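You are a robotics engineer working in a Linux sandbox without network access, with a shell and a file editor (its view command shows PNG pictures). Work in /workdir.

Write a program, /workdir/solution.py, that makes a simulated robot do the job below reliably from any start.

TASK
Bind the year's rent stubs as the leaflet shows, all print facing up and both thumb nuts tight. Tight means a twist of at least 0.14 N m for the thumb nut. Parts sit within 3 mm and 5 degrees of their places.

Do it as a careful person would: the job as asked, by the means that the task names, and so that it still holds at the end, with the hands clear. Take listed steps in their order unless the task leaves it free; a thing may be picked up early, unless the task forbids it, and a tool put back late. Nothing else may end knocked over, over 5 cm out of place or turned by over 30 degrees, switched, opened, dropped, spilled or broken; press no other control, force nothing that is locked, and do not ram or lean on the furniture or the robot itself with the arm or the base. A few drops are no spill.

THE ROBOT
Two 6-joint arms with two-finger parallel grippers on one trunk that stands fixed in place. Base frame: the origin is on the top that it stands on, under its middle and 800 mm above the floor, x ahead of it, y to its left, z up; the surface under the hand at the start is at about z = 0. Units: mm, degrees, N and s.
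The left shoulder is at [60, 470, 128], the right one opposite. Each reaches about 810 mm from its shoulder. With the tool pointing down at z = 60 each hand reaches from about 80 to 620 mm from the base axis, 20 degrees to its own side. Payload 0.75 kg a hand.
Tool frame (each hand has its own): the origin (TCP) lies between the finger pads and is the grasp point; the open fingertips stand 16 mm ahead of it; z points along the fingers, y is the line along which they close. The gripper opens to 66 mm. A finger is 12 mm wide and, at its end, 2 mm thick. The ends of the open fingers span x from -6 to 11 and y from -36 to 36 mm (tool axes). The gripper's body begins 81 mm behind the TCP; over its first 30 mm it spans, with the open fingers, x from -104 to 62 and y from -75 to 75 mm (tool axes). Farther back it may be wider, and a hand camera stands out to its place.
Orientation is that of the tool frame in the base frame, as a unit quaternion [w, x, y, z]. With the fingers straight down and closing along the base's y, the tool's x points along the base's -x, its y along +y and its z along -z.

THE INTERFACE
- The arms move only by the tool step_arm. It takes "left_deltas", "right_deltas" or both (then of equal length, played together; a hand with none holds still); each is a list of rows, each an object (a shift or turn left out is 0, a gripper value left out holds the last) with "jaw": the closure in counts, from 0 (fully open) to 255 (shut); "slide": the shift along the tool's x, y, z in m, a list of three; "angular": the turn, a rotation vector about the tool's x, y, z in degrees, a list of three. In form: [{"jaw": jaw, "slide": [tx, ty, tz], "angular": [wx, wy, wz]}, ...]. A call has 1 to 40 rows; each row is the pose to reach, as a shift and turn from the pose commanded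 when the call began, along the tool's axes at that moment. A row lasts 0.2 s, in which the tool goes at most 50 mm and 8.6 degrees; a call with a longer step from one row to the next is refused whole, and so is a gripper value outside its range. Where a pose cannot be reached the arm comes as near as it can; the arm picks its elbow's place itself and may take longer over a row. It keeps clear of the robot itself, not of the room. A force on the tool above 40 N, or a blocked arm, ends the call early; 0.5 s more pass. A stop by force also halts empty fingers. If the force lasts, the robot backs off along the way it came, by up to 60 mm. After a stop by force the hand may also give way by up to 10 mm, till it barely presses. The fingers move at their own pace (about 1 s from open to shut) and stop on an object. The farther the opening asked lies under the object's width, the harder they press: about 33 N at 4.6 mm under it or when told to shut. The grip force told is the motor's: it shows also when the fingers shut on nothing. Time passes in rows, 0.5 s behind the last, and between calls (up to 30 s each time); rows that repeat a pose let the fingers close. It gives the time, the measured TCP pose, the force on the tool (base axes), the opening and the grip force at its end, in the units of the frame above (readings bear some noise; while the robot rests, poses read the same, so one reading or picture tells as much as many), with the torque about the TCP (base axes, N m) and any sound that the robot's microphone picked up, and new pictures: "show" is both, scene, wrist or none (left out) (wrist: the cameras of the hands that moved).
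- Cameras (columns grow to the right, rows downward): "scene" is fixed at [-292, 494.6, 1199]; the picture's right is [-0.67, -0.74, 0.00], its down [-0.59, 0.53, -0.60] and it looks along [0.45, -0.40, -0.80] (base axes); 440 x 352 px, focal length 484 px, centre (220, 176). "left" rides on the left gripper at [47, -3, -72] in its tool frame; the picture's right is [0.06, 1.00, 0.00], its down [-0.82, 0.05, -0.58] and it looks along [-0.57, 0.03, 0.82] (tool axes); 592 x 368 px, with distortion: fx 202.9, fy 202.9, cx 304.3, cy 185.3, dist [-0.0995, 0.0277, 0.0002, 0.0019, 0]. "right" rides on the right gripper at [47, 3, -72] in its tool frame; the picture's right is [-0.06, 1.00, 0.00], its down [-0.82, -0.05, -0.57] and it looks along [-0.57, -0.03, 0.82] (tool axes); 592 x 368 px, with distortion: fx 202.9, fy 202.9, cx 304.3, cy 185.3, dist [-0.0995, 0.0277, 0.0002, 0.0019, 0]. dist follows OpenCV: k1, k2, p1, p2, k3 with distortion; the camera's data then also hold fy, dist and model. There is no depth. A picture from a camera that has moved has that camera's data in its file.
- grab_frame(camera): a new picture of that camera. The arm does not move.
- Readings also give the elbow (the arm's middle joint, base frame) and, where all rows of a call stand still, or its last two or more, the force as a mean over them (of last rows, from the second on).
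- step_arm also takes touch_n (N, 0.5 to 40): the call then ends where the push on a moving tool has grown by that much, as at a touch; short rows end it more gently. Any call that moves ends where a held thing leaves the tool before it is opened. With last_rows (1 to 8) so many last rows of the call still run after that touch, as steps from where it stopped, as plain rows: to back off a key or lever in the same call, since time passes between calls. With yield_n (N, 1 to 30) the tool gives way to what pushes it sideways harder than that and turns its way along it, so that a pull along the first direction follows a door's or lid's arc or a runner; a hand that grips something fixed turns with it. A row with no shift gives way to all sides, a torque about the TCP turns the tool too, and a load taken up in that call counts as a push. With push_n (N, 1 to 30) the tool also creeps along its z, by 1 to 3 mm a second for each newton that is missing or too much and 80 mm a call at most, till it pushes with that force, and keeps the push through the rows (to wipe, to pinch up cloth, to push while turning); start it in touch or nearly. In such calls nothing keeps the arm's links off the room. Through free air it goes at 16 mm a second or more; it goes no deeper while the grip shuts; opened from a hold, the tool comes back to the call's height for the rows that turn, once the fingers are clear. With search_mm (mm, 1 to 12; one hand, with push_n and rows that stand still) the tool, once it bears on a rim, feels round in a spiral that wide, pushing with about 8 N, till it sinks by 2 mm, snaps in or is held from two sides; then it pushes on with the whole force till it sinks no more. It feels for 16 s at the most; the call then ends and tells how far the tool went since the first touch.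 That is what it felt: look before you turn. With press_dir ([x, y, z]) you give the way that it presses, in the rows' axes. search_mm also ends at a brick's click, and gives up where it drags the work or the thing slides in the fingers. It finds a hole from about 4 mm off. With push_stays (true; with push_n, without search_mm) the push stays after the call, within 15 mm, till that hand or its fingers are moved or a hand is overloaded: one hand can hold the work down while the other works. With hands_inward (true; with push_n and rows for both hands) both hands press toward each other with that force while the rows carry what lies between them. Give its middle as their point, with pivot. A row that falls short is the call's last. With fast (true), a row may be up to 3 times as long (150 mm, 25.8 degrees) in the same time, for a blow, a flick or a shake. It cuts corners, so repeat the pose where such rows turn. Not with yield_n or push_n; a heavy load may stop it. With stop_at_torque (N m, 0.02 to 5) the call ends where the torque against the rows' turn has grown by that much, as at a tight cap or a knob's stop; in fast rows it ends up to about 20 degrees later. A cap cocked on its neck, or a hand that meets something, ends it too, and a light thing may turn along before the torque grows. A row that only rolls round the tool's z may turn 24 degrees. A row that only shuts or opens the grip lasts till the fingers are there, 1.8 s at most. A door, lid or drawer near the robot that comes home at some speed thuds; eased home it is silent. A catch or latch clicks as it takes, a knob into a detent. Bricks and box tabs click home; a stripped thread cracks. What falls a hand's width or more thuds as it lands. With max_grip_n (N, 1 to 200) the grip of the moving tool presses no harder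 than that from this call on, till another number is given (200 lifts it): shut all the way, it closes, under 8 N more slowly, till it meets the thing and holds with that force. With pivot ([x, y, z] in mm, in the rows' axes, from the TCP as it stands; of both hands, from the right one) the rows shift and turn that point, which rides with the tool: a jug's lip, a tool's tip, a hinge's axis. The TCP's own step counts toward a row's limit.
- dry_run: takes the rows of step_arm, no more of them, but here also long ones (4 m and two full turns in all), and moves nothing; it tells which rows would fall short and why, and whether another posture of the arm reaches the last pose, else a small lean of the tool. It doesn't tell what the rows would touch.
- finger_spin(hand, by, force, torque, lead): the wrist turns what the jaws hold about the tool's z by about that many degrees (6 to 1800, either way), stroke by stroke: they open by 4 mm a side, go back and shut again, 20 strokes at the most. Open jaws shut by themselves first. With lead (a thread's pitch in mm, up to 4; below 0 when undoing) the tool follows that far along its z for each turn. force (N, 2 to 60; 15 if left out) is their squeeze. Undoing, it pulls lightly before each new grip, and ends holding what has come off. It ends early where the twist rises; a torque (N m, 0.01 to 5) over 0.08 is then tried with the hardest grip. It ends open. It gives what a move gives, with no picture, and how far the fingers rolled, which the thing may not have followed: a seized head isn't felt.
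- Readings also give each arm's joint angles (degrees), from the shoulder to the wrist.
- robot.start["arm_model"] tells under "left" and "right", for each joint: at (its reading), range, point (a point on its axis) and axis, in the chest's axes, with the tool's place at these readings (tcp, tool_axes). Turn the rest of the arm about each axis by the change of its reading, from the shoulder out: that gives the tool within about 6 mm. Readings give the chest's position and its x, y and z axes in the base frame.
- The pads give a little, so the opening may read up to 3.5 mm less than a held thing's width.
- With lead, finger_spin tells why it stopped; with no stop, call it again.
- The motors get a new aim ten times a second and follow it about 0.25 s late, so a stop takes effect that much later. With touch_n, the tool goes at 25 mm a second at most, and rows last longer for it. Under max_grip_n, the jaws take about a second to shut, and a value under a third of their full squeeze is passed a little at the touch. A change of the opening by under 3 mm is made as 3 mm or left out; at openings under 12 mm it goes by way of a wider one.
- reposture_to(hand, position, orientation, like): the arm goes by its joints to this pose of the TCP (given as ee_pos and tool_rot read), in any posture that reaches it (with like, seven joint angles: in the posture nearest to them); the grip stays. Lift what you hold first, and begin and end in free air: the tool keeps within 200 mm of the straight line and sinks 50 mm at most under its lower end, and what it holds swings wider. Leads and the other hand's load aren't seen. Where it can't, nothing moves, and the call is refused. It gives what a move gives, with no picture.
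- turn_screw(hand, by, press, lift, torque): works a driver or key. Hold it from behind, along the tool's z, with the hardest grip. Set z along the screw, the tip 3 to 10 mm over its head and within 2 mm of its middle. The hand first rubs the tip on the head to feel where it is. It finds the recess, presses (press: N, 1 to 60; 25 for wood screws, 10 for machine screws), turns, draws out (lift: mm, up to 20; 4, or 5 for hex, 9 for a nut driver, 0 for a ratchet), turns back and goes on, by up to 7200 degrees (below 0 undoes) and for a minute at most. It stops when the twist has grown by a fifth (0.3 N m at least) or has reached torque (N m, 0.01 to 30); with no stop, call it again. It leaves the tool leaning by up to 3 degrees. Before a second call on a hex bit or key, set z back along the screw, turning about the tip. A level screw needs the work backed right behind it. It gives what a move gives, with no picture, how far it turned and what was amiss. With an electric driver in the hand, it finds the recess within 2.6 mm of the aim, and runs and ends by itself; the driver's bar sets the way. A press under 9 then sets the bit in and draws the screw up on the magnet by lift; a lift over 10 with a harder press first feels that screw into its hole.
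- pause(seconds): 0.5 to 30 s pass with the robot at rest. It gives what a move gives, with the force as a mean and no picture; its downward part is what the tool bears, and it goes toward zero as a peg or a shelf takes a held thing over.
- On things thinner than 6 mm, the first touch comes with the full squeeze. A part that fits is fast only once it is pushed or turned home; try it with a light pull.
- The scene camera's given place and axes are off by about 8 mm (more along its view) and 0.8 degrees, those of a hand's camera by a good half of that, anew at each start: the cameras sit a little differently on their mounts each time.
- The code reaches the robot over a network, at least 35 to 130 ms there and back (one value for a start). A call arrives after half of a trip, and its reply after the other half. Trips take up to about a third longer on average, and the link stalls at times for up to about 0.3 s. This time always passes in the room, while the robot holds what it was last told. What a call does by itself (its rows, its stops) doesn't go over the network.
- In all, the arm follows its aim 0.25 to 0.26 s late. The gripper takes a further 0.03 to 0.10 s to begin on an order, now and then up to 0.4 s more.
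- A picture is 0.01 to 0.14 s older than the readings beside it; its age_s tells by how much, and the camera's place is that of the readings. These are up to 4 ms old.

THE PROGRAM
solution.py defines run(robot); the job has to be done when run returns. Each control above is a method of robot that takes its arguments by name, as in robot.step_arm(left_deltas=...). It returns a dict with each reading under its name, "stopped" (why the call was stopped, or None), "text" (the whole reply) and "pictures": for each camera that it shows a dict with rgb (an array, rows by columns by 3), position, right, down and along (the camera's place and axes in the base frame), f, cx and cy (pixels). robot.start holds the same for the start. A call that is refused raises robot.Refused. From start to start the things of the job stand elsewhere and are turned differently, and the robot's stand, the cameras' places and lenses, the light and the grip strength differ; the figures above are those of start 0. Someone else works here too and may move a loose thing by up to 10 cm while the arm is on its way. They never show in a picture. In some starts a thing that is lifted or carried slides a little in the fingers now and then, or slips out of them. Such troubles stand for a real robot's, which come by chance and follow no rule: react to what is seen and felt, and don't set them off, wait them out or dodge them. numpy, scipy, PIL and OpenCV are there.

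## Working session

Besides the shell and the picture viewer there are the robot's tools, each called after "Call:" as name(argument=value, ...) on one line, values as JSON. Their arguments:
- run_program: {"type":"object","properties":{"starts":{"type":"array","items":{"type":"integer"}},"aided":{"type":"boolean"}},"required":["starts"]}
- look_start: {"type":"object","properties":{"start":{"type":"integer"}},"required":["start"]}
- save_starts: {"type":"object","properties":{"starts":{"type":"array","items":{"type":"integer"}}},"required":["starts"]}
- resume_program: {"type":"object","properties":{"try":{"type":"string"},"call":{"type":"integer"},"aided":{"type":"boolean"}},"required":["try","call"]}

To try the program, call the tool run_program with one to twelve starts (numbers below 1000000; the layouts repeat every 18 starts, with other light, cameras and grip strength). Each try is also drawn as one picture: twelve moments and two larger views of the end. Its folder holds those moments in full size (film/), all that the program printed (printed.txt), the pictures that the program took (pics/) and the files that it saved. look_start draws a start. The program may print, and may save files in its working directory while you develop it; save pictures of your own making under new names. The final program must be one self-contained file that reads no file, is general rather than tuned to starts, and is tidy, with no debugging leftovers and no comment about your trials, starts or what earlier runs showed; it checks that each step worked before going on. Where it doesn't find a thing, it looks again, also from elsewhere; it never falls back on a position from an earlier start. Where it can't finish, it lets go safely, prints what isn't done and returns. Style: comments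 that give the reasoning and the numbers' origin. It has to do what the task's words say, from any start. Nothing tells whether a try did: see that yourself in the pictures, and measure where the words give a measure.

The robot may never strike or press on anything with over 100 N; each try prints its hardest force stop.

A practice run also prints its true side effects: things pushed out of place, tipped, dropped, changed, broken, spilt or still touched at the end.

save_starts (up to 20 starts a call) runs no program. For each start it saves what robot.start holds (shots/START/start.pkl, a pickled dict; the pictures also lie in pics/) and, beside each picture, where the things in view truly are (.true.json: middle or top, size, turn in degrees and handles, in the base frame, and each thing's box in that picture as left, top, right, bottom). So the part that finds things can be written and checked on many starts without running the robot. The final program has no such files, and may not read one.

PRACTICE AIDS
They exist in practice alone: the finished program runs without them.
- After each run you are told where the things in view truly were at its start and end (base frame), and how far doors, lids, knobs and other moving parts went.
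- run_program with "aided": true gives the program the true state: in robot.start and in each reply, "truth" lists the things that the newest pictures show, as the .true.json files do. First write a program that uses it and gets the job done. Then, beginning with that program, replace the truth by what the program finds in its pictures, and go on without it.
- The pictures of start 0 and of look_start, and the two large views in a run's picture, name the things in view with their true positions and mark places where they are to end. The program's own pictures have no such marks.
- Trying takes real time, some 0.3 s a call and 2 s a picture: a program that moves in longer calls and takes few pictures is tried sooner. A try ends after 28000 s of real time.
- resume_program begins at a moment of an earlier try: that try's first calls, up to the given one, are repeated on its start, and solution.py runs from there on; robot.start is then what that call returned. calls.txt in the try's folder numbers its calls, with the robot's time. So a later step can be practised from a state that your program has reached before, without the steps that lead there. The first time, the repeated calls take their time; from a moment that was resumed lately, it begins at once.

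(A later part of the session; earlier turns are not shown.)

```bash
cd /workdir && sed -n 1,420p src/e_job.py
```

```text
# ------------------------------------------------------------------ the job

BINDER_X = 205.0        # where both arms reach the posts with ease
TIP_HEIGHT = 11.5       # fingertips in a grasp: midway between a board and the cards on its rails
STROKE = 330.0          # of the wrist on a nut, within its range of 350
TIGHT = 0.18            # N m: the 0.14 asked for, and three times what the mean of two readings errs by
STIFFNESS = 0.0016      # N m by which a nut's twist grows, at most, for each degree on the stack

# A post's chamfer finds a hole from 1.7 mm off, a nut's bore from 1.3. After a miss the aim is shifted about that
# far: first along the binder toward the camera, whose slanted view of a held part errs most that way; then across.
AIMS = [(0, 0), (0.6, 0), (1.8, 0), (-1.2, 0), (0, 1.2), (0, -1.2), *product((1.5, -1.2), (1.2, -1.2))]

# Points on the bulky parts of a hand, in the tool frame: the rail that the fingers run on, the
# camera, and the wrist with the housing opposite the camera.
HAND = np.array([(x, y, z) for x, rear in ((-27, -111), (21, -99))
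                 for y in np.linspace(-75, 75, 7) for z in np.linspace(-79, rear, 4)]
                + [(62, y, -81) for y in (-20, 0, 20)]
                + [(x, y, z) for x in (-104, -70, -30, 30) for y in (-30, 0, 30) for z in range(-96, -200, -12)])


def end_of(grip):
    """Over which end of a held part the camera is: 1 for its x, -1 for the other."""
    return np.sign(grip[0, 0])


class Job:
    def __init__(self, robot):
        self.arms = []
        self.arms += [Arm(robot, name, self.arms) for name in ("left", "right")]
        self.back = Thing("binder back", MAROON, (150, 68, 6), 6.0, 0)
        self.parts = leaflet_order()
        self.bar, *self.nuts = self.parts[-3:]
        self.bound_bar = replace(self.bar, mirrors=(WOOD,))     # on the cover no true wood is beside it
        self.stack = [self.back]
        self.place = None       # where the binder is worked on
        self.riser = []         # its solids
        self.vacated = []       # (size, pose) of the parts that have been taken
        self.misses = []        # the grasps that have failed since one held
        self.corrections = {}   # to the binder's pose as each lookout shows it
        self.boards = {}        # the middle of the board on each side
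        self.nut_fell = False   # from then on, no nut is trusted to stand upright

    @property
    def height(self):
        """Of the stack, without the nuts."""
        return sum(part.size[2] for part in self.stack if not part.round)

    @property
    def face(self):
        """The binder as it looks from above: the uppermost sheet, and the bar on it if that is there."""
        sheet = [part for part in self.stack if part.seat == (0, 0)][-1]
        bar = [np.add(self.bar.outline, (0, 0, POST_Y, POST_Y))] * (self.bar in self.stack)
        return replace(sheet, size=(*sheet.size[:2], min(self.height, 34)), side=0, top=self.height,
                       labels=(*sheet.labels, *bar),
                       pose=nudged(self.back.pose, (0, 0, self.height - self.back.top)))

    def seat(self, part):
        """The pose of a part on the stack, or where it goes next; of a nut, before it is screwed down."""
        below = self.stack[:self.stack.index(part)] if part in self.stack else self.stack
        under = POST_LENGTH - NUT_SLIDE if part.round else sum(other.size[2] for other in below) - self.back.top
        return self.back.pose @ pose((*part.seat, under + part.size[2]))

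    def bulk(self, above):
        """The stack with its tabs as a solid, 3 mm wider all round and up to so far above its top."""
        return box(self.back.pose, (-63, -29, -20), (72, 29, self.height - self.back.top + above))

    def look(self, arm):
        view = arm.look()
        if arm.held:
            view.solids.append(arm.held.solid(view.tool @ arm.grip, 1.5))
        return view

    def park(self, arm):
        arm.travel(level(220, 300 * arm.side, 180, -90 * arm.side) @ DOWN)

    # ---- finding out where everything is

    def sight(self, view, things):
        """Sightings of the things' corners; a thing seen for the first time gets its pose."""
        sightings = []
        for thing in things:
            if thing.pose is None and thing.side != -view.arm.side:
                guess, match = view.search(thing, (300, 260 * thing.side, thing.top), 190, thing.yaws)
            elif thing.pose is not None and view.sees(carry(thing.pose, thing.corners())).sum() >= 3:
                guess, match = view.search(thing, thing.pose[:3, 3], 60, yaw_of(thing.pose) + np.arange(-16, 17, 4))
            else:
                continue
            if match < (0.7 if thing.pose is None else 0.55):
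                continue
            frame, share = view.fit(thing, guess, (5, 5, 8, 3, 3, 4))
            points = thing.corners()[view.sees(carry(frame, thing.corners()))]
            if share > 0.6 and len(points) >= 3:
                sightings.append((view, thing, points, view.pixels(carry(frame, points))))
                if thing.pose is None:
                    thing.pose = guess
        return sightings

    def survey(self):
        """Looks at the parts from many sides, which shows where they lie and how the arms err."""
        marks = [self.back] + self.parts[:-3]
        views, ahead = [], []
        for arm in self.arms:
            arm.travel(level(260, 260 * arm.side, 260, 0) @ DOWN, opening=OPENING)
        for arm in self.arms:
            s = arm.side

            def visit(x, y, z, yaw, tilt=(0, 0, 0)):
                arm.move(nudged(level(x, y, z, yaw) @ DOWN, turn=tilt))
                views.append(arm.look())
                self.sight(views[-1], [thing for thing in marks if thing.pose is None])
            visit(210, 190 * s, 250, 0)
            visit(335, 200 * s, 250, 0)
            visit(330, 110 * s, 290, 0, (0, -42, 0))
            ahead.append(views[-1])
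            x, y = np.mean([t.pose[:2, 3] for t in marks if t.side == s and t.pose is not None], axis=0)
            visit(x - 10, y + 50 * s, 170, 0, (25 * s, 0, 0))
            visit(x - 10, y - 50 * s, 170, 0, (-25 * s, 0, 0))
            visit(x - 30, y - 50 * s, 170, 80 * s)
            visit(x - 60, y, 90, 0)
            visit(x - 30, y + 50 * s, 150, -90 * s)
            visit(x - 50, y - 20 * s, 130, -90 * s, (40 * s, 0, 0))
            visit(220, 20 * s, 170, -90 * s)
            self.park(arm)
        for _ in range(2):
            calibrate(self.arms, [one for view in views for one in self.sight(view, marks)])
        self.find_riser(ahead)
        for side in (1, -1):    # the four coloured parts lie on the far two thirds of their board
            x, y = np.mean([t.pose[:2, 3] for t in self.parts[:8] if t.side == side and t.pose is not None], axis=0)
            self.boards[side] = level(x - 30, y, BOARD_TOP, 0)
        self.place = self.working_place()
        if self.back.pose is None:
            self.find(self.arms[0], self.back)
            self.park(self.arms[0])

    def find_riser(self, views):
        """The riser's top overhangs the desk just where a hand's rail is in a grasp."""
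        foot = LeafletFoot("leaflet", GREY, (428, 8, 0), 135.0, 0)
        for view in views:
            view.place()
        whole, match = max((view.search(foot, (500, 30, foot.top), 120, np.arange(-112, -65, 1.5)) for view in views),
                           key=lambda found: found[1])
        if match < 0.4:
            raise Stuck("the riser with the leaflet wasn't found")
        for view in views:      # each arm sees the end that it has to keep clear of
            side = view.arm.side
            end, match = view.search(replace(foot, size=(40, 8, 0), side=side), carry(whole, (-194 * side, 0, 0)), 40,
                                     [yaw_of(whole)])
            at = end @ pose((194 * side, 0, 0)) if match > 0.4 else whole
            # The riser is 500 wide and its planks 12 thick; it begins 40 before the leaflet. 5 mm are added.
            self.riser += [box(at @ pose((-128 * side, 0, 0)), (-128, -45, -15), (128, 190, 5)),
                           box(at @ pose((-244 * side, 0, 0)), (-11, -45, -135), (11, 190, 0))]

    def clear(self, tool, lift=60):
        """Whether a hand stays off the riser at this pose, and on its way straight up from it."""
        return not any(meet(carry(tool, HAND) + (0, 0, z), self.riser) for z in np.linspace(0, lift, 7))

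    def off_binder(self, tool, opening):
        """Whether a hand stays off the binder."""
        fingers = [(x * (9 + 0.3 * up), side * (opening / 2 + out * (3 + 0.37 * up)), FINGERTIP - up)
                   for up in range(0, 80, 6) for x in (-1, 0, 1) for side in (-1, 1) for out in (0, 1)]
        # Fingertips may come down on the stack beside something that lies there, so its top is left out.
        posts = [box(self.back.pose, tip - (8, 8, POST_LENGTH), tip + (8, 8, 5)) for tip in TIPS]
        return not meet(carry(tool, np.r_[fingers, HAND]), posts + [self.bulk(-6)])

    def free(self, arm, tool, opening):
        return self.clear(tool) and self.off_binder(tool, opening) and arm.room(tool) > 3

    def find(self, arm, thing):
        """Seeks a thing from high above: where it was last seen, then, if in doubt, from other places."""
        spots = [(x, y * arm.side) for x, y in ((210, 200), (320, 200), (250, 40), (260, 340), (140, 160))]
        if thing.pose is not None:
            aside = (30, 190 * arm.side) if arm.held else (-20, 0)      # what is held hides what is below
            spots.insert(0, (thing.pose[:2, 3] + aside).clip((140, -400), (330, 400)))
        least = 0.4 if thing.labels else 0.55
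        best, thing.pose = least, None
        for x, y in spots:
            above = level(x, y, 220, 0) @ DOWN
            if best > least + 0.15 * abs(thing.side) or arm.room(above) < 0:
                continue
            arm.travel(above, opening=None if arm.held else OPENING)
            view, found = self.look(arm), []
            if thing.side:      # a part may have fallen on the binder, or look like one that is bound already
                view.solids += [part.solid(self.seat(part), 2) for part in self.stack if part.hues == thing.hues]
                found.append(view.search(thing, self.face.pose[:3, 3] + (0, 0, thing.size[2]), 70, thing.yaws))
                found = [one for one in found if view.likeness(thing, one[0]) > 0.8]
                view.solids.append(self.bulk(2))
            found.append(view.search(thing, (x + 20, y, thing.top), 200, thing.yaws))
            if view.likeness(thing, found[-1][0]) < 0.5:
                found.pop()
            for guess, match in found:
                if match > best:
                    best, thing.pose = match, guess
        if thing.pose is None and not thing.side:       # a part is left to the other arm to seek
            raise Stuck("the binder wasn't found")

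    def spot(self, view, thing):
        """Measures a loose thing anew, if it shows near where it was."""
        x, y, z = thing.pose[:3, 3]
        if thing.round:
            yaws, reach, ways = thing.yaws, 16, [(z, 10, 0.3)]
        else:   # it lies as it was laid out or, after a fall, askew on the desk, on a board or on other parts
            yaws, reach = thing.yaws[abs(wrapped(2 * (thing.yaws - yaw_of(thing.pose)))) < 30], 40
            ways = [(thing.top, 3, 0.3), (z, 10, 10)] + [(thing.size[2] + under, 10, 10) for under in (0, 10, 20, 32)]
        fits = []
        for top, rise, tilt in ways:
            guess, match = view.search(thing, (x, y, top), reach, yaws)
            if match > 0.4:
                fits.append(view.fit(thing, guess, (3, 3, rise, tilt, tilt, 3), WIDE if tilt > 1 else NEAR))
                if fits[-1][1] > 0.9:
                    break
        frame, share = max(fits, key=lambda fit: fit[1], default=(None, 0))
        if share <= 0.5:
            return False
        if thing.round:     # its size tells its height within 2 mm: enough to know the board from the desk
            frame[2, 3] = next((top for top in (thing.top, thing.size[2]) if abs(frame[2, 3] - top) < 3.5), frame[2, 3])
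        thing.pose = view.right_way_round(thing, frame) if thing.tab else frame
        return True

    # ---- placing the binder

    def working_place(self):
        """Midway between the boards, lying as the parts do."""
        edges, yaws = [], []
        for side in (1, -1):
            parts = [part for part in self.parts if part.side == side and part.pose is not None]
            yaws.append(np.median([yaw_of(part.pose) % 180 - 180 for part in parts]))
            along = level(0, 0, 0, yaws[-1])[:3, 0]
            end = side * max((side * carry(part.pose, part.corners()) @ along).max() for part in parts)
            edges.append((end - BINDER_X * along[0]) / along[1])
        return level(BINDER_X, np.clip(np.mean(edges), -45, 45), self.back.top, np.mean(yaws))

    @property
    def strayed(self):
        """Whether the binder is too far from its working place for one of the arms."""
        way = gap(self.back.pose, self.place)
        return norm(way[:2]) > 35 or abs(way[5]) > 20

    def by_back(self, view):
        """The bare back's pose, or None. Its posts tell which way round it lies."""
        back = self.back
        if self.spot(view, back):
            return max((level(*back.pose[:2, 3], back.top, yaw_of(back.pose) + turn) for turn in (0, 180)),
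                       key=lambda frame: sum(view.tip(tip, 3)[1] for tip in carry(frame, TIPS)))

    def locate(self, arm):
        """Measures the binder anew with that arm's camera."""
        for _ in range(3):
            x, y = self.back.pose[:2, 3]
            bare = self.stack == [self.back]
            arm.travel(level(min(x - 15, 300), y, 170, 0) @ DOWN if bare else self.overhead(-arm.side), opening=OPENING)
            frame = self.by_back(arm.look()) if bare else self.binder_in(arm.look(), 9)
            if frame is not None:
                self.back.pose = frame
                return
            self.find_binder(arm)
        raise Stuck("the binder couldn't be measured")

    def fetch_binder(self):
        """Brings the binder to its working place: the bare back is carried by a post, a stack slid by its sides."""
        back = self.back
        if self.stack == [back]:
            width, lift, holds = 5, 14, [level(x, y, 38, yaw) for x, y, _ in TIPS for yaw in range(0, 360, 30)]
        else:
            width, lift, holds = 52, 0, [level(0, 0, max(self.height - 6, 26), yaw) for yaw in (0, 180)]
        arm = self.arms[int(back.pose[1, 3] < 0)]
        for _ in range(6):
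            self.locate(arm)
            way = gap(back.pose, self.place)
            if norm(way[:2]) < 20 and abs(way[5]) < 12:
                return self.park(arm)
            plans = []
            for turn in (way[5], way[5] / 2):
                route = [level(*(back.pose[:2, 3] + share * way[:2]), 0, yaw_of(back.pose) + share * turn)
                         for share in np.linspace(0, 1, 6)]
                for hold in holds:
                    tools = [frame @ hold @ DOWN for frame in route]
                    if all(self.clear(tool) for tool in tools):
                        plans.append((min(arm.room(tool) for tool in tools), tools, route[-1]))
                # Poses 36 degrees apart at most: 20 to spare at each means the roll never meets its end.
                plans = [plan for plan in plans if plan[0] > 20]
                if plans:
                    break
            else:
                raise Stuck("the binder is out of reach")
            _, tools, end = max(plans, key=lambda plan: plan[0])
            arm.travel(tools[0], opening=width + 35)
            arm.settle(tools[0], 2, 2)
            arm.shut(40 if lift else 15)
            if -3 < arm.width - width < 2:
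                arm.move(*[nudged(tool, (0, 0, lift)) for tool in tools], tools[-1], pace=22)
                back.pose = nudged(end, (0, 0, back.top))
            arm.open(width + 35)
        raise Stuck("the binder couldn't be brought within reach of both hands")

    # ---- taking a thing

    def grasps(self, arm, thing, lean=0, along=0, turn=0):
        """The free tool poses with the fingertips on either side of a thing, the best first.

        The best puts the camera at the end that will point to the arm's own side on the binder.
        """
        depth = TIP_HEIGHT - thing.top + 3 * abs(np.sin(np.radians(lean)))
        grasps = [thing.pose @ level(along, 0, depth, turn + yaw + 90 - 90 * arm.side) @ DOWN
                  @ pose(turn=(0, lean, 0)) @ pose((0, 0, -FINGERTIP)) for yaw in (0, 180)]
        return [grasp for grasp in grasps if self.clear(grasp, 6 if lean else 60) and arm.room(grasp) > 3]

    def pinch(self, arm, thing, grasp):
        """Lowers the open fingers round the thing and shuts them; the opening tells if they have it."""
        self.misses.append(grasp)
        up, depth = thing.pose[:3, 2], thing.top - TIP_HEIGHT
        above = nudged(grasp, (depth + 5) * up)
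        arm.open(thing.size[1] + 10)
        arrived = arm.move(nudged(above, max(0, gap(above, arm.tool)[:3] @ up) * up), above, pace=15)
        if not arrived or gap(above, arm.tool)[2] > 4 or arm.push > 10:
            return False                               # a finger stands on something
        arm.settle(above, 2, 1.5, tries=2)
        # Beside a fallen thing the ground may be higher than under it, so the fingers feel their way.
        for share in (1,) if thing.lies_level else (0.4, 0.6, 0.8, 1):
            goal = nudged(above, -share * (depth + 5) * up)
            arrived = arm.move(goal, pace=6)
            if not arrived or arm.push > 7 and gap(goal, arm.tool)[2] > 1:
                break
        short = gap(grasp, arm.tool)[2]
        if not arrived or short > depth + 1.5:
            return False
        if short > 3:                                  # fingertips on the ground have to slide on it
            arm.move(nudged(grasp, (0, 0, short - 2)))
        arm.shut(12 if thing.size[2] < 3 else 20, thing.size[1] - 7)    # cards get no more than they need
        if arm.has(thing):
            self.misses.clear()
        else:
            arm.open(thing.size[1] + 10)
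        return arm.has(thing)

    def shift(self, arm, thing, grasp, way):
        """Lays a thing a little way off without turning it."""
        if self.pinch(arm, thing, grasp):
            lifted = nudged(grasp, (0, 0, 6 if thing.lies_level else 14))
            arm.move(lifted, nudged(lifted, way), nudged(grasp, way), pace=12)
            arm.open(thing.size[1] + 14)
            thing.pose, grasp = nudged(thing.pose, way), nudged(grasp, way)
        return grasp

    def draw_out(self, arm, thing):
        """Fetches a thing from beside the riser and lays it where its like has lain.

        The hand leans so far that its rail passes under the riser's top.
        """
        def leaning():
            for lean in (50, 45, 55, 40, 60, 35):
                for grasp in self.grasps(arm, thing, lean):
                    if arm.side * grasp[1, 2] > 0:
                        return grasp
            raise Stuck(f"the {thing.name} is out of reach")
        grasp = leaning()
        others = [part.pose[:3, 3] for part in self.parts if part not in self.stack and part.pose is not None]
        ways = [frame[:3, 3] - thing.pose[:3, 3] for size, frame in self.vacated
                if size == thing.size and min(norm(frame[:3, 3] - other) for other in others) > 65]
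        # Failing that, 12 mm nearer: a card still lies well on its 40 mm rails.
        way = min((way for way in ways if way[0] < -50), key=norm, default=np.array([-12, 0, 0])) * (1, 1, 0)
        over = np.array([0, 0, thing.top - TIP_HEIGHT + 5])
        front = nudged(grasp, over + (-80, way[1], 0))
        arm.travel(nudged(front, (0, 0, 12)), opening=OPENING)
        arm.settle(front, 3, 1.5)
        arm.move(nudged(grasp, over), pace=15)
        if self.spot(self.look(arm), thing):
            grasp = self.shift(arm, thing, leaning(), way)
        else:
            thing.pose = None
        arm.move(nudged(grasp, over), front, pace=15)

    def push_along(self, arm, thing, view):
        """Pushes a thing lengthwise with shut fingers, so that one end stands out beyond its neighbour."""
        def hindrance(place):
            x, y = place
            return (3 * view.clutter(thing.pose, x, y, 14, 10)
                    + view.clutter(thing.pose, -1.2 * x, 0, 40, thing.size[1] + 26))
        self.misses.clear()
        behind, aside = thing.size[0] / 2 + 13, thing.size[1] / 4
        for x, y in sorted(((x, y) for y in (0, -aside, aside) for x in (-behind, behind)), key=hindrance):
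            for grasp in self.grasps(arm, thing, along=x):
                start, way = nudged(grasp, y * thing.pose[:3, 1]), -42 * np.sign(x) * thing.pose[:3, 0] * (1, 1, 0)
                if all(self.off_binder(tool, 0) and self.clear(tool) for tool in (start, nudged(start, way))):
                    arm.travel(nudged(start, (0, 0, 20)), opening=0)
                    arm.settle(nudged(start, (0, 0, 18)), 1.5, 3)
                    arm.move(start, nudged(start, way), nudged(start, 0.9 * way + (0, 0, 25)), pace=8)
                    thing.pose = nudged(thing.pose, 0.8 * way)
                    return

    def hover(self, thing, grasp):
        """Where to measure a thing from: 45 mm up it shows whole. A nut's size tells its height only from right above."""
        near, far = (grasp @ pose((-38 if thing.round else 8, 0, -up)) for up in (45, 90))
        return near if self.off_binder(nudged(near, (0, 0, -10)), OPENING) else far

    def way_for(self, thing, view, grasp, lean, along):
        """Which way to shift a thing if that grasp is too far out, or leans, and so won't do for carrying it."""
        laid_out = thing.size[2] > 5 and thing.lies_level       # a card on another card still lies level
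        if abs(along) < (20 if laid_out else 40):               # a hand leans away from what is in its way
            return -30 * unit(grasp[:3, 2] * (1, 1, 0)) * bool(lean)
        room = [view.clutter(thing.pose, 0, side * (thing.size[1] / 2 + 12), 100, 14) for side in (-1, 1)]
        if min(room) < 0.1 < max(room) and laid_out:            # off its one neighbour
            return 11 * np.sign(room[0] - room[1]) * thing.pose[:3, 1] * (1, 1, 0)
        return along * thing.pose[:3, 0] * (1, 1, 0)        # its middle to where the fingers have found room

    def overlap(self, thing, along):
        """How much of a card's width, so far along it, lies on other parts, which the fingers would take along."""
        others = [part.solid(part.pose, 3) for part in self.parts
                  if part not in (thing, *self.stack) and part.pose is not None and not part.round]
        points = carry(thing.pose, list(product((along - 7, along + 7), (-22, 0, 22), (-4,))))
        return np.mean([meet(point[None], others) for point in points])

    def choose(self, arm, thing, view, shifts):
        """The grasp that promises most, with its way_for: central, upright, new, and over bare wood."""
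        places = ([(0, turn) for turn in (0, -30, 30, -60, 60, 90)] if thing.round
                  else [(along, 0) for along in (0, -12, 12, -24, 24, -38, 38, -50, 50) if abs(along) < thing.size[0] / 2])
        # What shows beside a thing that lies askew or high may be under it, and then does no harm.
        dread = 2 if thing.lies_level else 0.8
        best, width = (np.inf, None, None), thing.size[1]
        for (along, turn), lean in product(places, (0, -10, 10, -20, 20, -35, 35)):
```

```bash
cd /workdir && sed -n 420,813p src/e_job.py
```

```text
        for (along, turn), lean in product(places, (0, -10, 10, -20, 20, -35, 35)):
            cost = (1 + shifts / 2) * norm((along, 2 * lean, turn / 3)) / 120 + 3 * self.overlap(thing, along) ** 2
            for grasp in self.grasps(arm, thing, lean, along, turn) if cost < best[0] else ():
                frame = thing.pose @ level(0, 0, 0, turn)
                middle = carry(inv(frame) @ grasp, (0, 0, FINGERTIP - 10))[0]       # of the fingers' last 20 mm
                span = 34 + 2 * abs(middle - along)
                crowd = max(view.clutter(frame, middle, side * (width / 2 + 9.5), span, 9) for side in (-1, 1)) * span / 34
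                choice = (cost + min(4 * crowd, dread), grasp, self.way_for(thing, view, grasp, lean, along))
                free = all(self.off_binder(tool, width + 10) and self.clear(tool, 10)
                           for tool in (grasp, nudged(grasp, choice[2])))
                stale = any(norm(gap(tool, miss)) < 9 for tool in (grasp, grasp @ HALF_TURN) for miss in self.misses)
                if choice[0] < best[0] and free and not stale:
                    best = choice
                    tr('CHOICE', along, turn, lean, round(crowd, 2), round(choice[0], 2), choice[2])
        return best[1:]

    def examine(self, arm, nut):
        """Views of a nut: at a slant from the side away from the binder, and from right above."""
        pairs = [[level(*nut.pose[:3, 3], yaw) @ DOWN @ pose((x, 0, -up)) for x in (up - 5, -38)]
                 for up in (50, 95) for yaw in range(0, 360, 30)]
        for pair in sorted(pairs, key=lambda pair: 3 * pair[0][2, 3] - norm(gap(pair[0], self.back.pose)[:2])):
            if all(self.free(arm, nudged(tool, (0, 0, -10)), OPENING) for tool in pair):
                for tool in pair:
                    arm.travel(tool, opening=OPENING)
                    yield arm.look()
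                return
        raise Stuck(f"the {nut.name} is out of reach")

    def right_up(self, arm, nut):
        """True if a nut stands on its collar. If not, it is laid on the emptied board, turned toward upright.

        By leaning one way to take it and the other way to lay it down, the hand turns it by 80 degrees
        at a time. From 38 degrees off upright it falls onto its collar.
        """
        views, expected = list(self.examine(arm, nut)), nut.pose[:3, 3] - (0, 0, 5)
        tilt, frame, match = nut_rest(views, expected)
        nut.pose = level(*frame[:3, 3] + (0, 0, 5), -90) if match > 0.35 else None
        if nut.pose is None or norm(frame[:3, 3] - expected) > 14:
            return False
        if tilt == 0:
            return True
        # Unless it lies upside down, only a grasp square to its axis holds, and there is room for a deeper one.
        length, depth = (nut.size[0], 4) if tilt == 180 else (10, 7)
        head, board = replace(nut, size=(length, *nut.size[1:]), top=TIP_HEIGHT + depth, pose=frame), self.boards[arm.side]
        leaning = [grasp for lean in (40, -40) for grasp in self.grasps(arm, head, lean, 3)
                   if grasp[:3, 2] @ frame[:3, 0] > 0 and self.free(arm, grasp, 32)]
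        if leaning and norm(gap(frame, board)[:2]) < 30 and len(self.misses) < 2:
            grasp = max(leaning, key=arm.room)
        else:
            grasp, _ = self.choose(arm, head, views[1], 0)
        if grasp is None or len(self.misses) > 3:
            self.push_along(arm, head, views[1])
            nut.pose = None
            return False
        arm.travel(nudged(grasp, (0, 0, 25)), opening=32)
        if self.pinch(arm, head, grasp):
            if head.round:      # it may be turned any way, so let that be the way the fingers point
                x, y = grasp[:2, 2] + 0.01 * grasp[:2, 0]
                frame = level(*frame[:3, 3], np.degrees(np.arctan2(y, x)))
            hold = inv(frame) @ grasp
            turn = min(tilt, 40 + np.degrees(np.arcsin(hold[0, 2])))
            ends = [board @ level(0, 0, 12.5, yaw) @ pose(turn=(0, turn, 0)) @ hold for yaw in (90, -90, 60, -120)]
            end = next((end for end in ends if self.free(arm, end, 32)), grasp)
            arm.travel(nudged(end, (0, 0, 12)))
            arm.settle(nudged(end, (0, 0, 10)), 3, 1.5)
            arm.move(end, pace=5)
            nut.pose = level(*carry(end @ inv(hold), (0, 0, 0)), -90) if arm.has(nut) else None
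            arm.open(32)
        return False

    def take(self, arm, thing):
        """Picks a thing up from wherever it lies now. False if it has got out of that arm's sight or reach."""
        shifts = 0
        for _ in range(20):
            if thing.pose is None:
                self.find(arm, thing)
            if thing.pose is None or arm.room(level(*thing.pose[:3, 3] + (0, -40 * arm.side, 60), 0) @ DOWN) < 0:
                return False
            aimed = self.grasps(arm, thing)
            if not aimed:
                self.draw_out(arm, thing)
                continue
            if thing.round and self.nut_fell and not self.right_up(arm, thing):
                continue
            arm.travel(self.hover(thing, aimed[0]), opening=OPENING)
            view = arm.look()
            if not self.spot(view, thing):
                self.find(arm, thing)
                continue
            if not any(norm(gap(aimed[0], grasp)) < 12 for grasp in self.grasps(arm, thing)):
                continue        # it is measured best from right above
            grasp, way = self.choose(arm, thing, view, shifts)
            if grasp is None or len(self.misses) > 3:
                self.push_along(arm, thing, view)
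            elif way.any():
                self.shift(arm, thing, grasp, way)
                shifts += 1
            elif not thing.symmetric and (arm.name, end_of(inv(grasp) @ thing.pose)) not in self.corrections:
                self.sight_in(arm, arm.side)        # it can only be taken the other way round
            elif self.pinch(arm, thing, grasp):
                self.lift(arm, thing, grasp)
                return True
        raise Stuck(f"the {thing.name} couldn't be picked up")

    def lift(self, arm, thing, grasp):
        if thing.symmetric:     # however it is gripped, it counts as held the usual way round
            thing.pose = thing.pose @ level(0, 0, 0, yaw_of(inv(thing.pose) @ grasp @ DOWN) + 90 * arm.side - 90)
        self.vacated.append((thing.size, thing.pose))
        arm.held, arm.grip = thing, inv(arm.tool) @ thing.pose
        arm.grip[1, 3] = 0      # the fingers centre it
        arm.move(nudged(grasp, (0, 0, 30)), pace=15)
        self.regard(arm)

    def regard(self, arm):
        """Measures how the thing sits in the fingers, where it may have slid, and gives the view."""
        view, spread = arm.look(), (3, 3, 0.05, 1, 1, 1) if arm.held.round else (3, 1, 2, 2, 4, 2)
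        # A wide search would rather take the edge of a like colour behind, so a narrow one vies with it.
        frame, share = max((view.fit(arm.held, view.tool @ arm.grip, spread, reaches) for reaches in ((3, 2), WIDE)),
                           key=lambda fit: fit[1])
        if share > 0.4:
            arm.grip = inv(view.tool) @ frame
        view.solids.append(arm.held.solid(view.tool @ arm.grip, 1.5))
        return view

    def put_back(self, arm):
        """Lays what the fingers hold where it was taken from."""
        grasp = arm.held.pose @ inv(arm.grip)
        arm.travel(nudged(grasp, (0, 0, 25)))
        arm.move(nudged(grasp, (0, 0, 2)), pace=8)
        arm.open()

    # ---- putting it over the posts

    def find_binder(self, arm):
        face, before = self.face, yaw_of(self.back.pose)
        self.find(arm, face)
        turn = yaw_of(face.pose) - before
        if not face.labels:     # it looks much the same end for end
            turn = wrapped(2 * turn) / 2
        self.back.pose = level(*face.pose[:2, 3], self.back.top, before + turn)

    def by_cover(self, view):
        """The closed binder's pose, or None. The tips don't stand out against the clamp bar."""
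        face, (x0, x1, y0, y1) = self.face, self.face.labels[0]
        guess, match = view.search(face, face.pose[:3, 3], 36, yaw_of(face.pose) + np.arange(-30, 31, 3))
        view.solids += [nut.solid(guess @ pose((*nut.seat, 16)), 5) for nut in self.nuts if nut in self.stack]
        label, to_label = Thing("label", GREY, (x1 - x0, y1 - y0, 0), 0, 0), (0, (y0 + y1) / 2, -self.bar.size[2])
        frame, share = view.fit(label, guess @ pose(to_label), (6, 4, 0.05, 0.1, 0.1, 3), (22, 10, 5, 2))
        if match < 0.15 or share < 0.6:
            return None
        # The label can't be mistaken. Cover and bar both have 0.75 mm of play on the posts, so each has half a say.
        frame = frame @ pose(np.subtract((0, POST_Y, 0), to_label))
        bar, _ = view.fit(self.bound_bar, frame, (2, 1, 0.05, 0.1, 0.1, 1), (6, 4, 2))
        way = (gap(frame, bar) / 2).clip(-1, 1)
        return nudged(frame, way[:3], way[3:]) @ pose((0, -POST_Y, self.back.top - self.height))

    def binder_in(self, view, reach):
        return self.by_cover(view) if self.bar in self.stack else view.posts(self.back.pose, reach)

    def overhead(self, end):
        """The tool above the binder, with its camera over the post at that end."""
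        return self.back.pose @ level(0, POST_Y, POST_LENGTH + 40, 90 + 90 * end) @ DOWN

    def over_tips(self, arm, height):
        """The tool when the held part's holes are so far above the posts' tips."""
        return self.back.pose @ pose((*arm.held.seat, POST_LENGTH + arm.held.size[2] + height)) @ inv(arm.grip)

    def lookout(self, arm, end):
        """The tool swung aside about the post under its camera: then no part that it holds hides a tip."""
        swung = self.back.pose @ level(end * POST_X, POST_Y, POST_LENGTH + 38, end * 58)
        return swung @ level(-52 * end, -54, 0, 90 + 90 * end) @ DOWN

    def sight_in(self, arm, end):
        """Learns how far the lookout misplaces the posts, by seeing them from where the hand threads."""
        for _ in range(3):
            arm.travel(self.back.pose @ level(0, 0, POST_LENGTH + 26, 90 + 90 * end) @ DOWN, opening=OPENING)
            view = self.look(arm)
            if self.stack == [self.back]:
                frame, share = view.fit(self.back, self.back.pose, (4, 4, 3, 0.1, 0.1, 3))
                if share > 0.7:
                    arm.faults[FOOT[2]] += self.back.top - frame[2, 3]
                    view.place()
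            true = view.posts(self.back.pose, 7)
            if true is not None:
                self.back.pose = true
                arm.move(self.lookout(arm, end))
                seeming = self.look(arm).posts(true, 5)
                if seeming is not None:
                    self.corrections[arm.name, end] = inv(seeming) @ true
                    return
            self.find_binder(arm)
        raise Stuck("the posts weren't found")

    def engage(self, arm):
        """Lowers the holes onto the tips in two short steps, since a miss pushes the part out of the grip."""
        arm.move(self.over_tips(arm, 14), self.over_tips(arm, 5), pace=20)
        arm.settle(self.over_tips(arm, 4), 0.9, 2)
        for depth in (4, 8):
            arm.move(self.over_tips(arm, -depth), pace=2)
            view = self.regard(arm)
            sunk = POST_LENGTH - carry(inv(self.back.pose) @ view.tool @ arm.grip, arm.held.holes)[:, 2].max()
            tr('SUNK', arm.held.name, round(sunk, 1))
            if sunk < 0.7 or arm.askew:
                break
            if sunk > 4:
                return True
        arm.move(self.over_tips(arm, 8), pace=4)
        return False

    def thread(self, arm, part, aims):
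        """Puts the held part over the posts and onto the stack. False if the holes won't find the tips."""
        end = end_of(arm.grip)
        key = (arm.name, part.name if part.round else end)
        for x, y in islice(aims, len(AIMS)):
            arm.travel(self.overhead(end) if part.round else self.lookout(arm, end))
            frame = self.binder_in(self.regard(arm), 9)
            if frame is None:
                self.find_binder(arm)
                continue
            correction = self.corrections.get(key, np.eye(4)) @ pose((x * end, y, 0))
            self.back.pose = frame @ correction
            if arm.askew or self.strayed:
                break
            if self.engage(arm):
                self.corrections[key] = correction
                if not part.round:
                    # Fingertips that stand out below a part must not touch the stack, or they drag it as they open.
                    below = max(0, FINGERTIP + 2 - arm.grip[2, 3] - part.size[2])
                    arm.move(self.over_tips(arm, min(self.height - self.back.top - POST_LENGTH + below + 1.5, -6)), pace=6)
                arm.open(part.size[1] + 8)
                arm.move(arm.rise(TRAVEL_HEIGHT), pace=20)
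                return True
        return False

    def confirm(self, arm, part):
        """Counts a part to the stack if it shows there, print up; from the other end too, in case it glares."""
        self.stack.append(part)
        for end in (-arm.side, arm.side):
            arm.travel(self.overhead(end), opening=OPENING)
            view, look = arm.look(), self.bound_bar if part is self.bar else part
            for again in (False, True):     # the binder may have shifted as the part went down
                if again and (frame := self.binder_in(view, 16)) is not None:
                    self.back.pose = frame
                    view.place()
                seat = self.seat(part)
                if any(view.sits(look, seat @ pose((x, y, 0))) for x, y in product((0, -2, 2, -4, 4), repeat=2)):
                    part.pose = seat
                    return True
        self.stack.pop()
        return False

    def add(self, part):
        arm, other = self.arms[::part.side]
        aims = cycle(AIMS)
        for _ in range(10):
            if self.strayed:
                self.park(arm)
                self.fetch_binder()
            try:
                if not self.take(arm, part):
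                    self.park(arm)
                    arm, other = other, arm
                    continue
                if self.thread(arm, part, aims):
                    part.pose = self.face.pose
                else:
                    self.put_back(arm)
            except Dropped:
                part.pose = arm.tool @ arm.grip
                arm.open(part.size[1] + 8)
            # What slips out right over the posts may well end up on them.
            if norm(gap(part.pose, self.back.pose)[:2]) < 50 and self.confirm(arm, part):
                return self.park(arm)
            self.nut_fell |= part.round
            self.find(arm, part)
        raise Stuck(f"the {part.name} couldn't be brought over the posts")

    # ---- the nuts

    def approach(self, arm, nut):
        self.locate(arm)
        nut.pose = self.back.pose @ pose((*nut.seat, nut.pose[2, 3] - self.back.top))
        arm.move(nudged(arm.tool, (*gap(arm.tool, nut.pose)[:2], 0)), opening=40)

    def grip_nut(self, arm, nut):
        """Winds the wrist back above a nut and shuts the fingers hard on the upper 8 mm of its head."""
        above = nudged(arm.tool, (0, 0, nut.pose[2, 3] + FINGERTIP + 5 - arm.tool[2, 3]))
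        arm.roll(arm.joints_for(above, arm.q), -STROKE / 2)
        frame, share = arm.look().fit(nut, nut.pose, (3, 3, 0.05, 0.1, 0.1, 0.1), WIDE)
        if share > 0.4:
            nut.pose = frame
        grasp = level(*nut.pose[:3, 3] + (0, 0, FINGERTIP - 8), yaw_of(arm.tool @ DOWN)) @ DOWN
        for _ in range(5):
            arm.settle(grasp, 1.2, 1.5, tries=3)
            arm.held, arm.grip = nut, inv(arm.tool) @ nut.pose
            arm.shut(200)
            # The jolt may let the hand sink. 6 mm lower, the fingertips would turn the clamp bar instead.
            if abs(gap(grasp, arm.tool)[2]) < 2.5:
                return
            arm.open(40)
        raise Stuck(f"the {nut.name} couldn't be gripped")

    def stroke(self, arm, nut, twists):
        """Turns a nut as far as the wrist goes, and adds to twists what it took. True once it is tight.

        The strain eases within a second of each step, so a reading tells a little less than it was.
        """
        self.grip_nut(arm, nut)
        centre, wrist, tight = arm.q, -STROKE / 2, False
        while wrist < STROKE / 2 - 20 and not tight:
            wrist = min(wrist + np.clip((TIGHT - max(twists[-3:])) / STIFFNESS, 20, STROKE / 3), STROKE / 2)
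            arm.roll(centre, wrist)
            if len(arm.idle) < 12:      # for five strokes the nut runs free: only the wrist's friction shows
                arm.idle.append(arm.twist)
            twists.append(arm.twist - min(np.mean(arm.idle), 0.15))
            tight = sum(sorted(twists[1:])[-2:]) > 2 * TIGHT
        top = nut.pose[2, 3] - PITCH * (wrist + STROKE / 2) / 360
        nut.pose = level(*arm.tool[:2, 3], max(top, self.height + nut.size[2] - 0.5), 0)
        arm.open(40)
        return tight

    def hold_down(self, arm):
        """Presses shut fingers on the back's ledge, leaning out over its corner, away from the other hand."""
        end = -arm.side
        for _ in range(5):
            self.locate(arm)
            if self.strayed:
                self.park(arm)
                self.fetch_binder()
                continue
            touch = self.back.pose @ pose((68 * end, 22, 2.5), (-25, 25 * end, 0)) @ level(0, 0, FINGERTIP, 90) @ DOWN
            near, away = touch @ pose((0, 0, -6)), touch @ pose((0, 0, -120))
            arm.travel(away, opening=0)
            arm.move(near, pace=20)
            arm.settle(near, 1.5, 2)
            arm.move(touch, nudged(touch, (0, 0, -6)), pace=3)     # the arm springs by about 2 N a mm
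            if arm.push > 6 and abs(gap(touch, arm.tool)[2]) < 4:
                return near, away
            arm.move(near, away, pace=20)
        raise Stuck("the binder couldn't be held down")

    def tighten(self, nut, expected):
        """Screws a nut tight while the other hand keeps the binder from turning along.

        expected is the twist that it may have already.
        """
        arm, helper = self.arms if nut.seat[0] < 0 else self.arms[::-1]
        twists, tight = [expected], False
        for _ in range(4):
            way_out = self.hold_down(helper)
            try:
                self.approach(arm, nut)
                tight = any(self.stroke(arm, nut, twists) for _ in range(10))       # the thread asks for seven
            except Dropped:
                arm.open(40)
            finally:
                self.park(arm)
                helper.move(*way_out, pace=20)
                self.park(helper)
            if tight:
                return
        raise Stuck(f"the {nut.name} doesn't come tight")

    def work(self):
        self.survey()
        self.fetch_binder()
        for arm in self.arms:
            self.sight_in(arm, -arm.side)
            self.park(arm)
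        for part in self.parts:
            self.add(part)
        for nut in self.nuts:
            self.tighten(nut, 0)
        self.tighten(self.nuts[0], TIGHT)       # the second nut squeezes the stack, which eases the first

    def give_up(self):
        """Lays down what is held and takes the hands clear."""
        for arm in self.arms:
            with suppress(Dropped):
                if arm.held:
                    self.put_back(arm)
            arm.open(max(arm.width, 40))
            self.park(arm)


def run(robot):
    job = Job(robot)
    try:
        job.work()
        print("The stubs are bound and both thumb nuts are tight.")
    except (Stuck, robot.Refused) as reason:
        left = [part.name for part in job.parts if part not in job.stack]
        print(f"Stopped: {reason}. Not done: {', '.join(left + ['tightening the thumb nuts'])}.")
        job.give_up()
```

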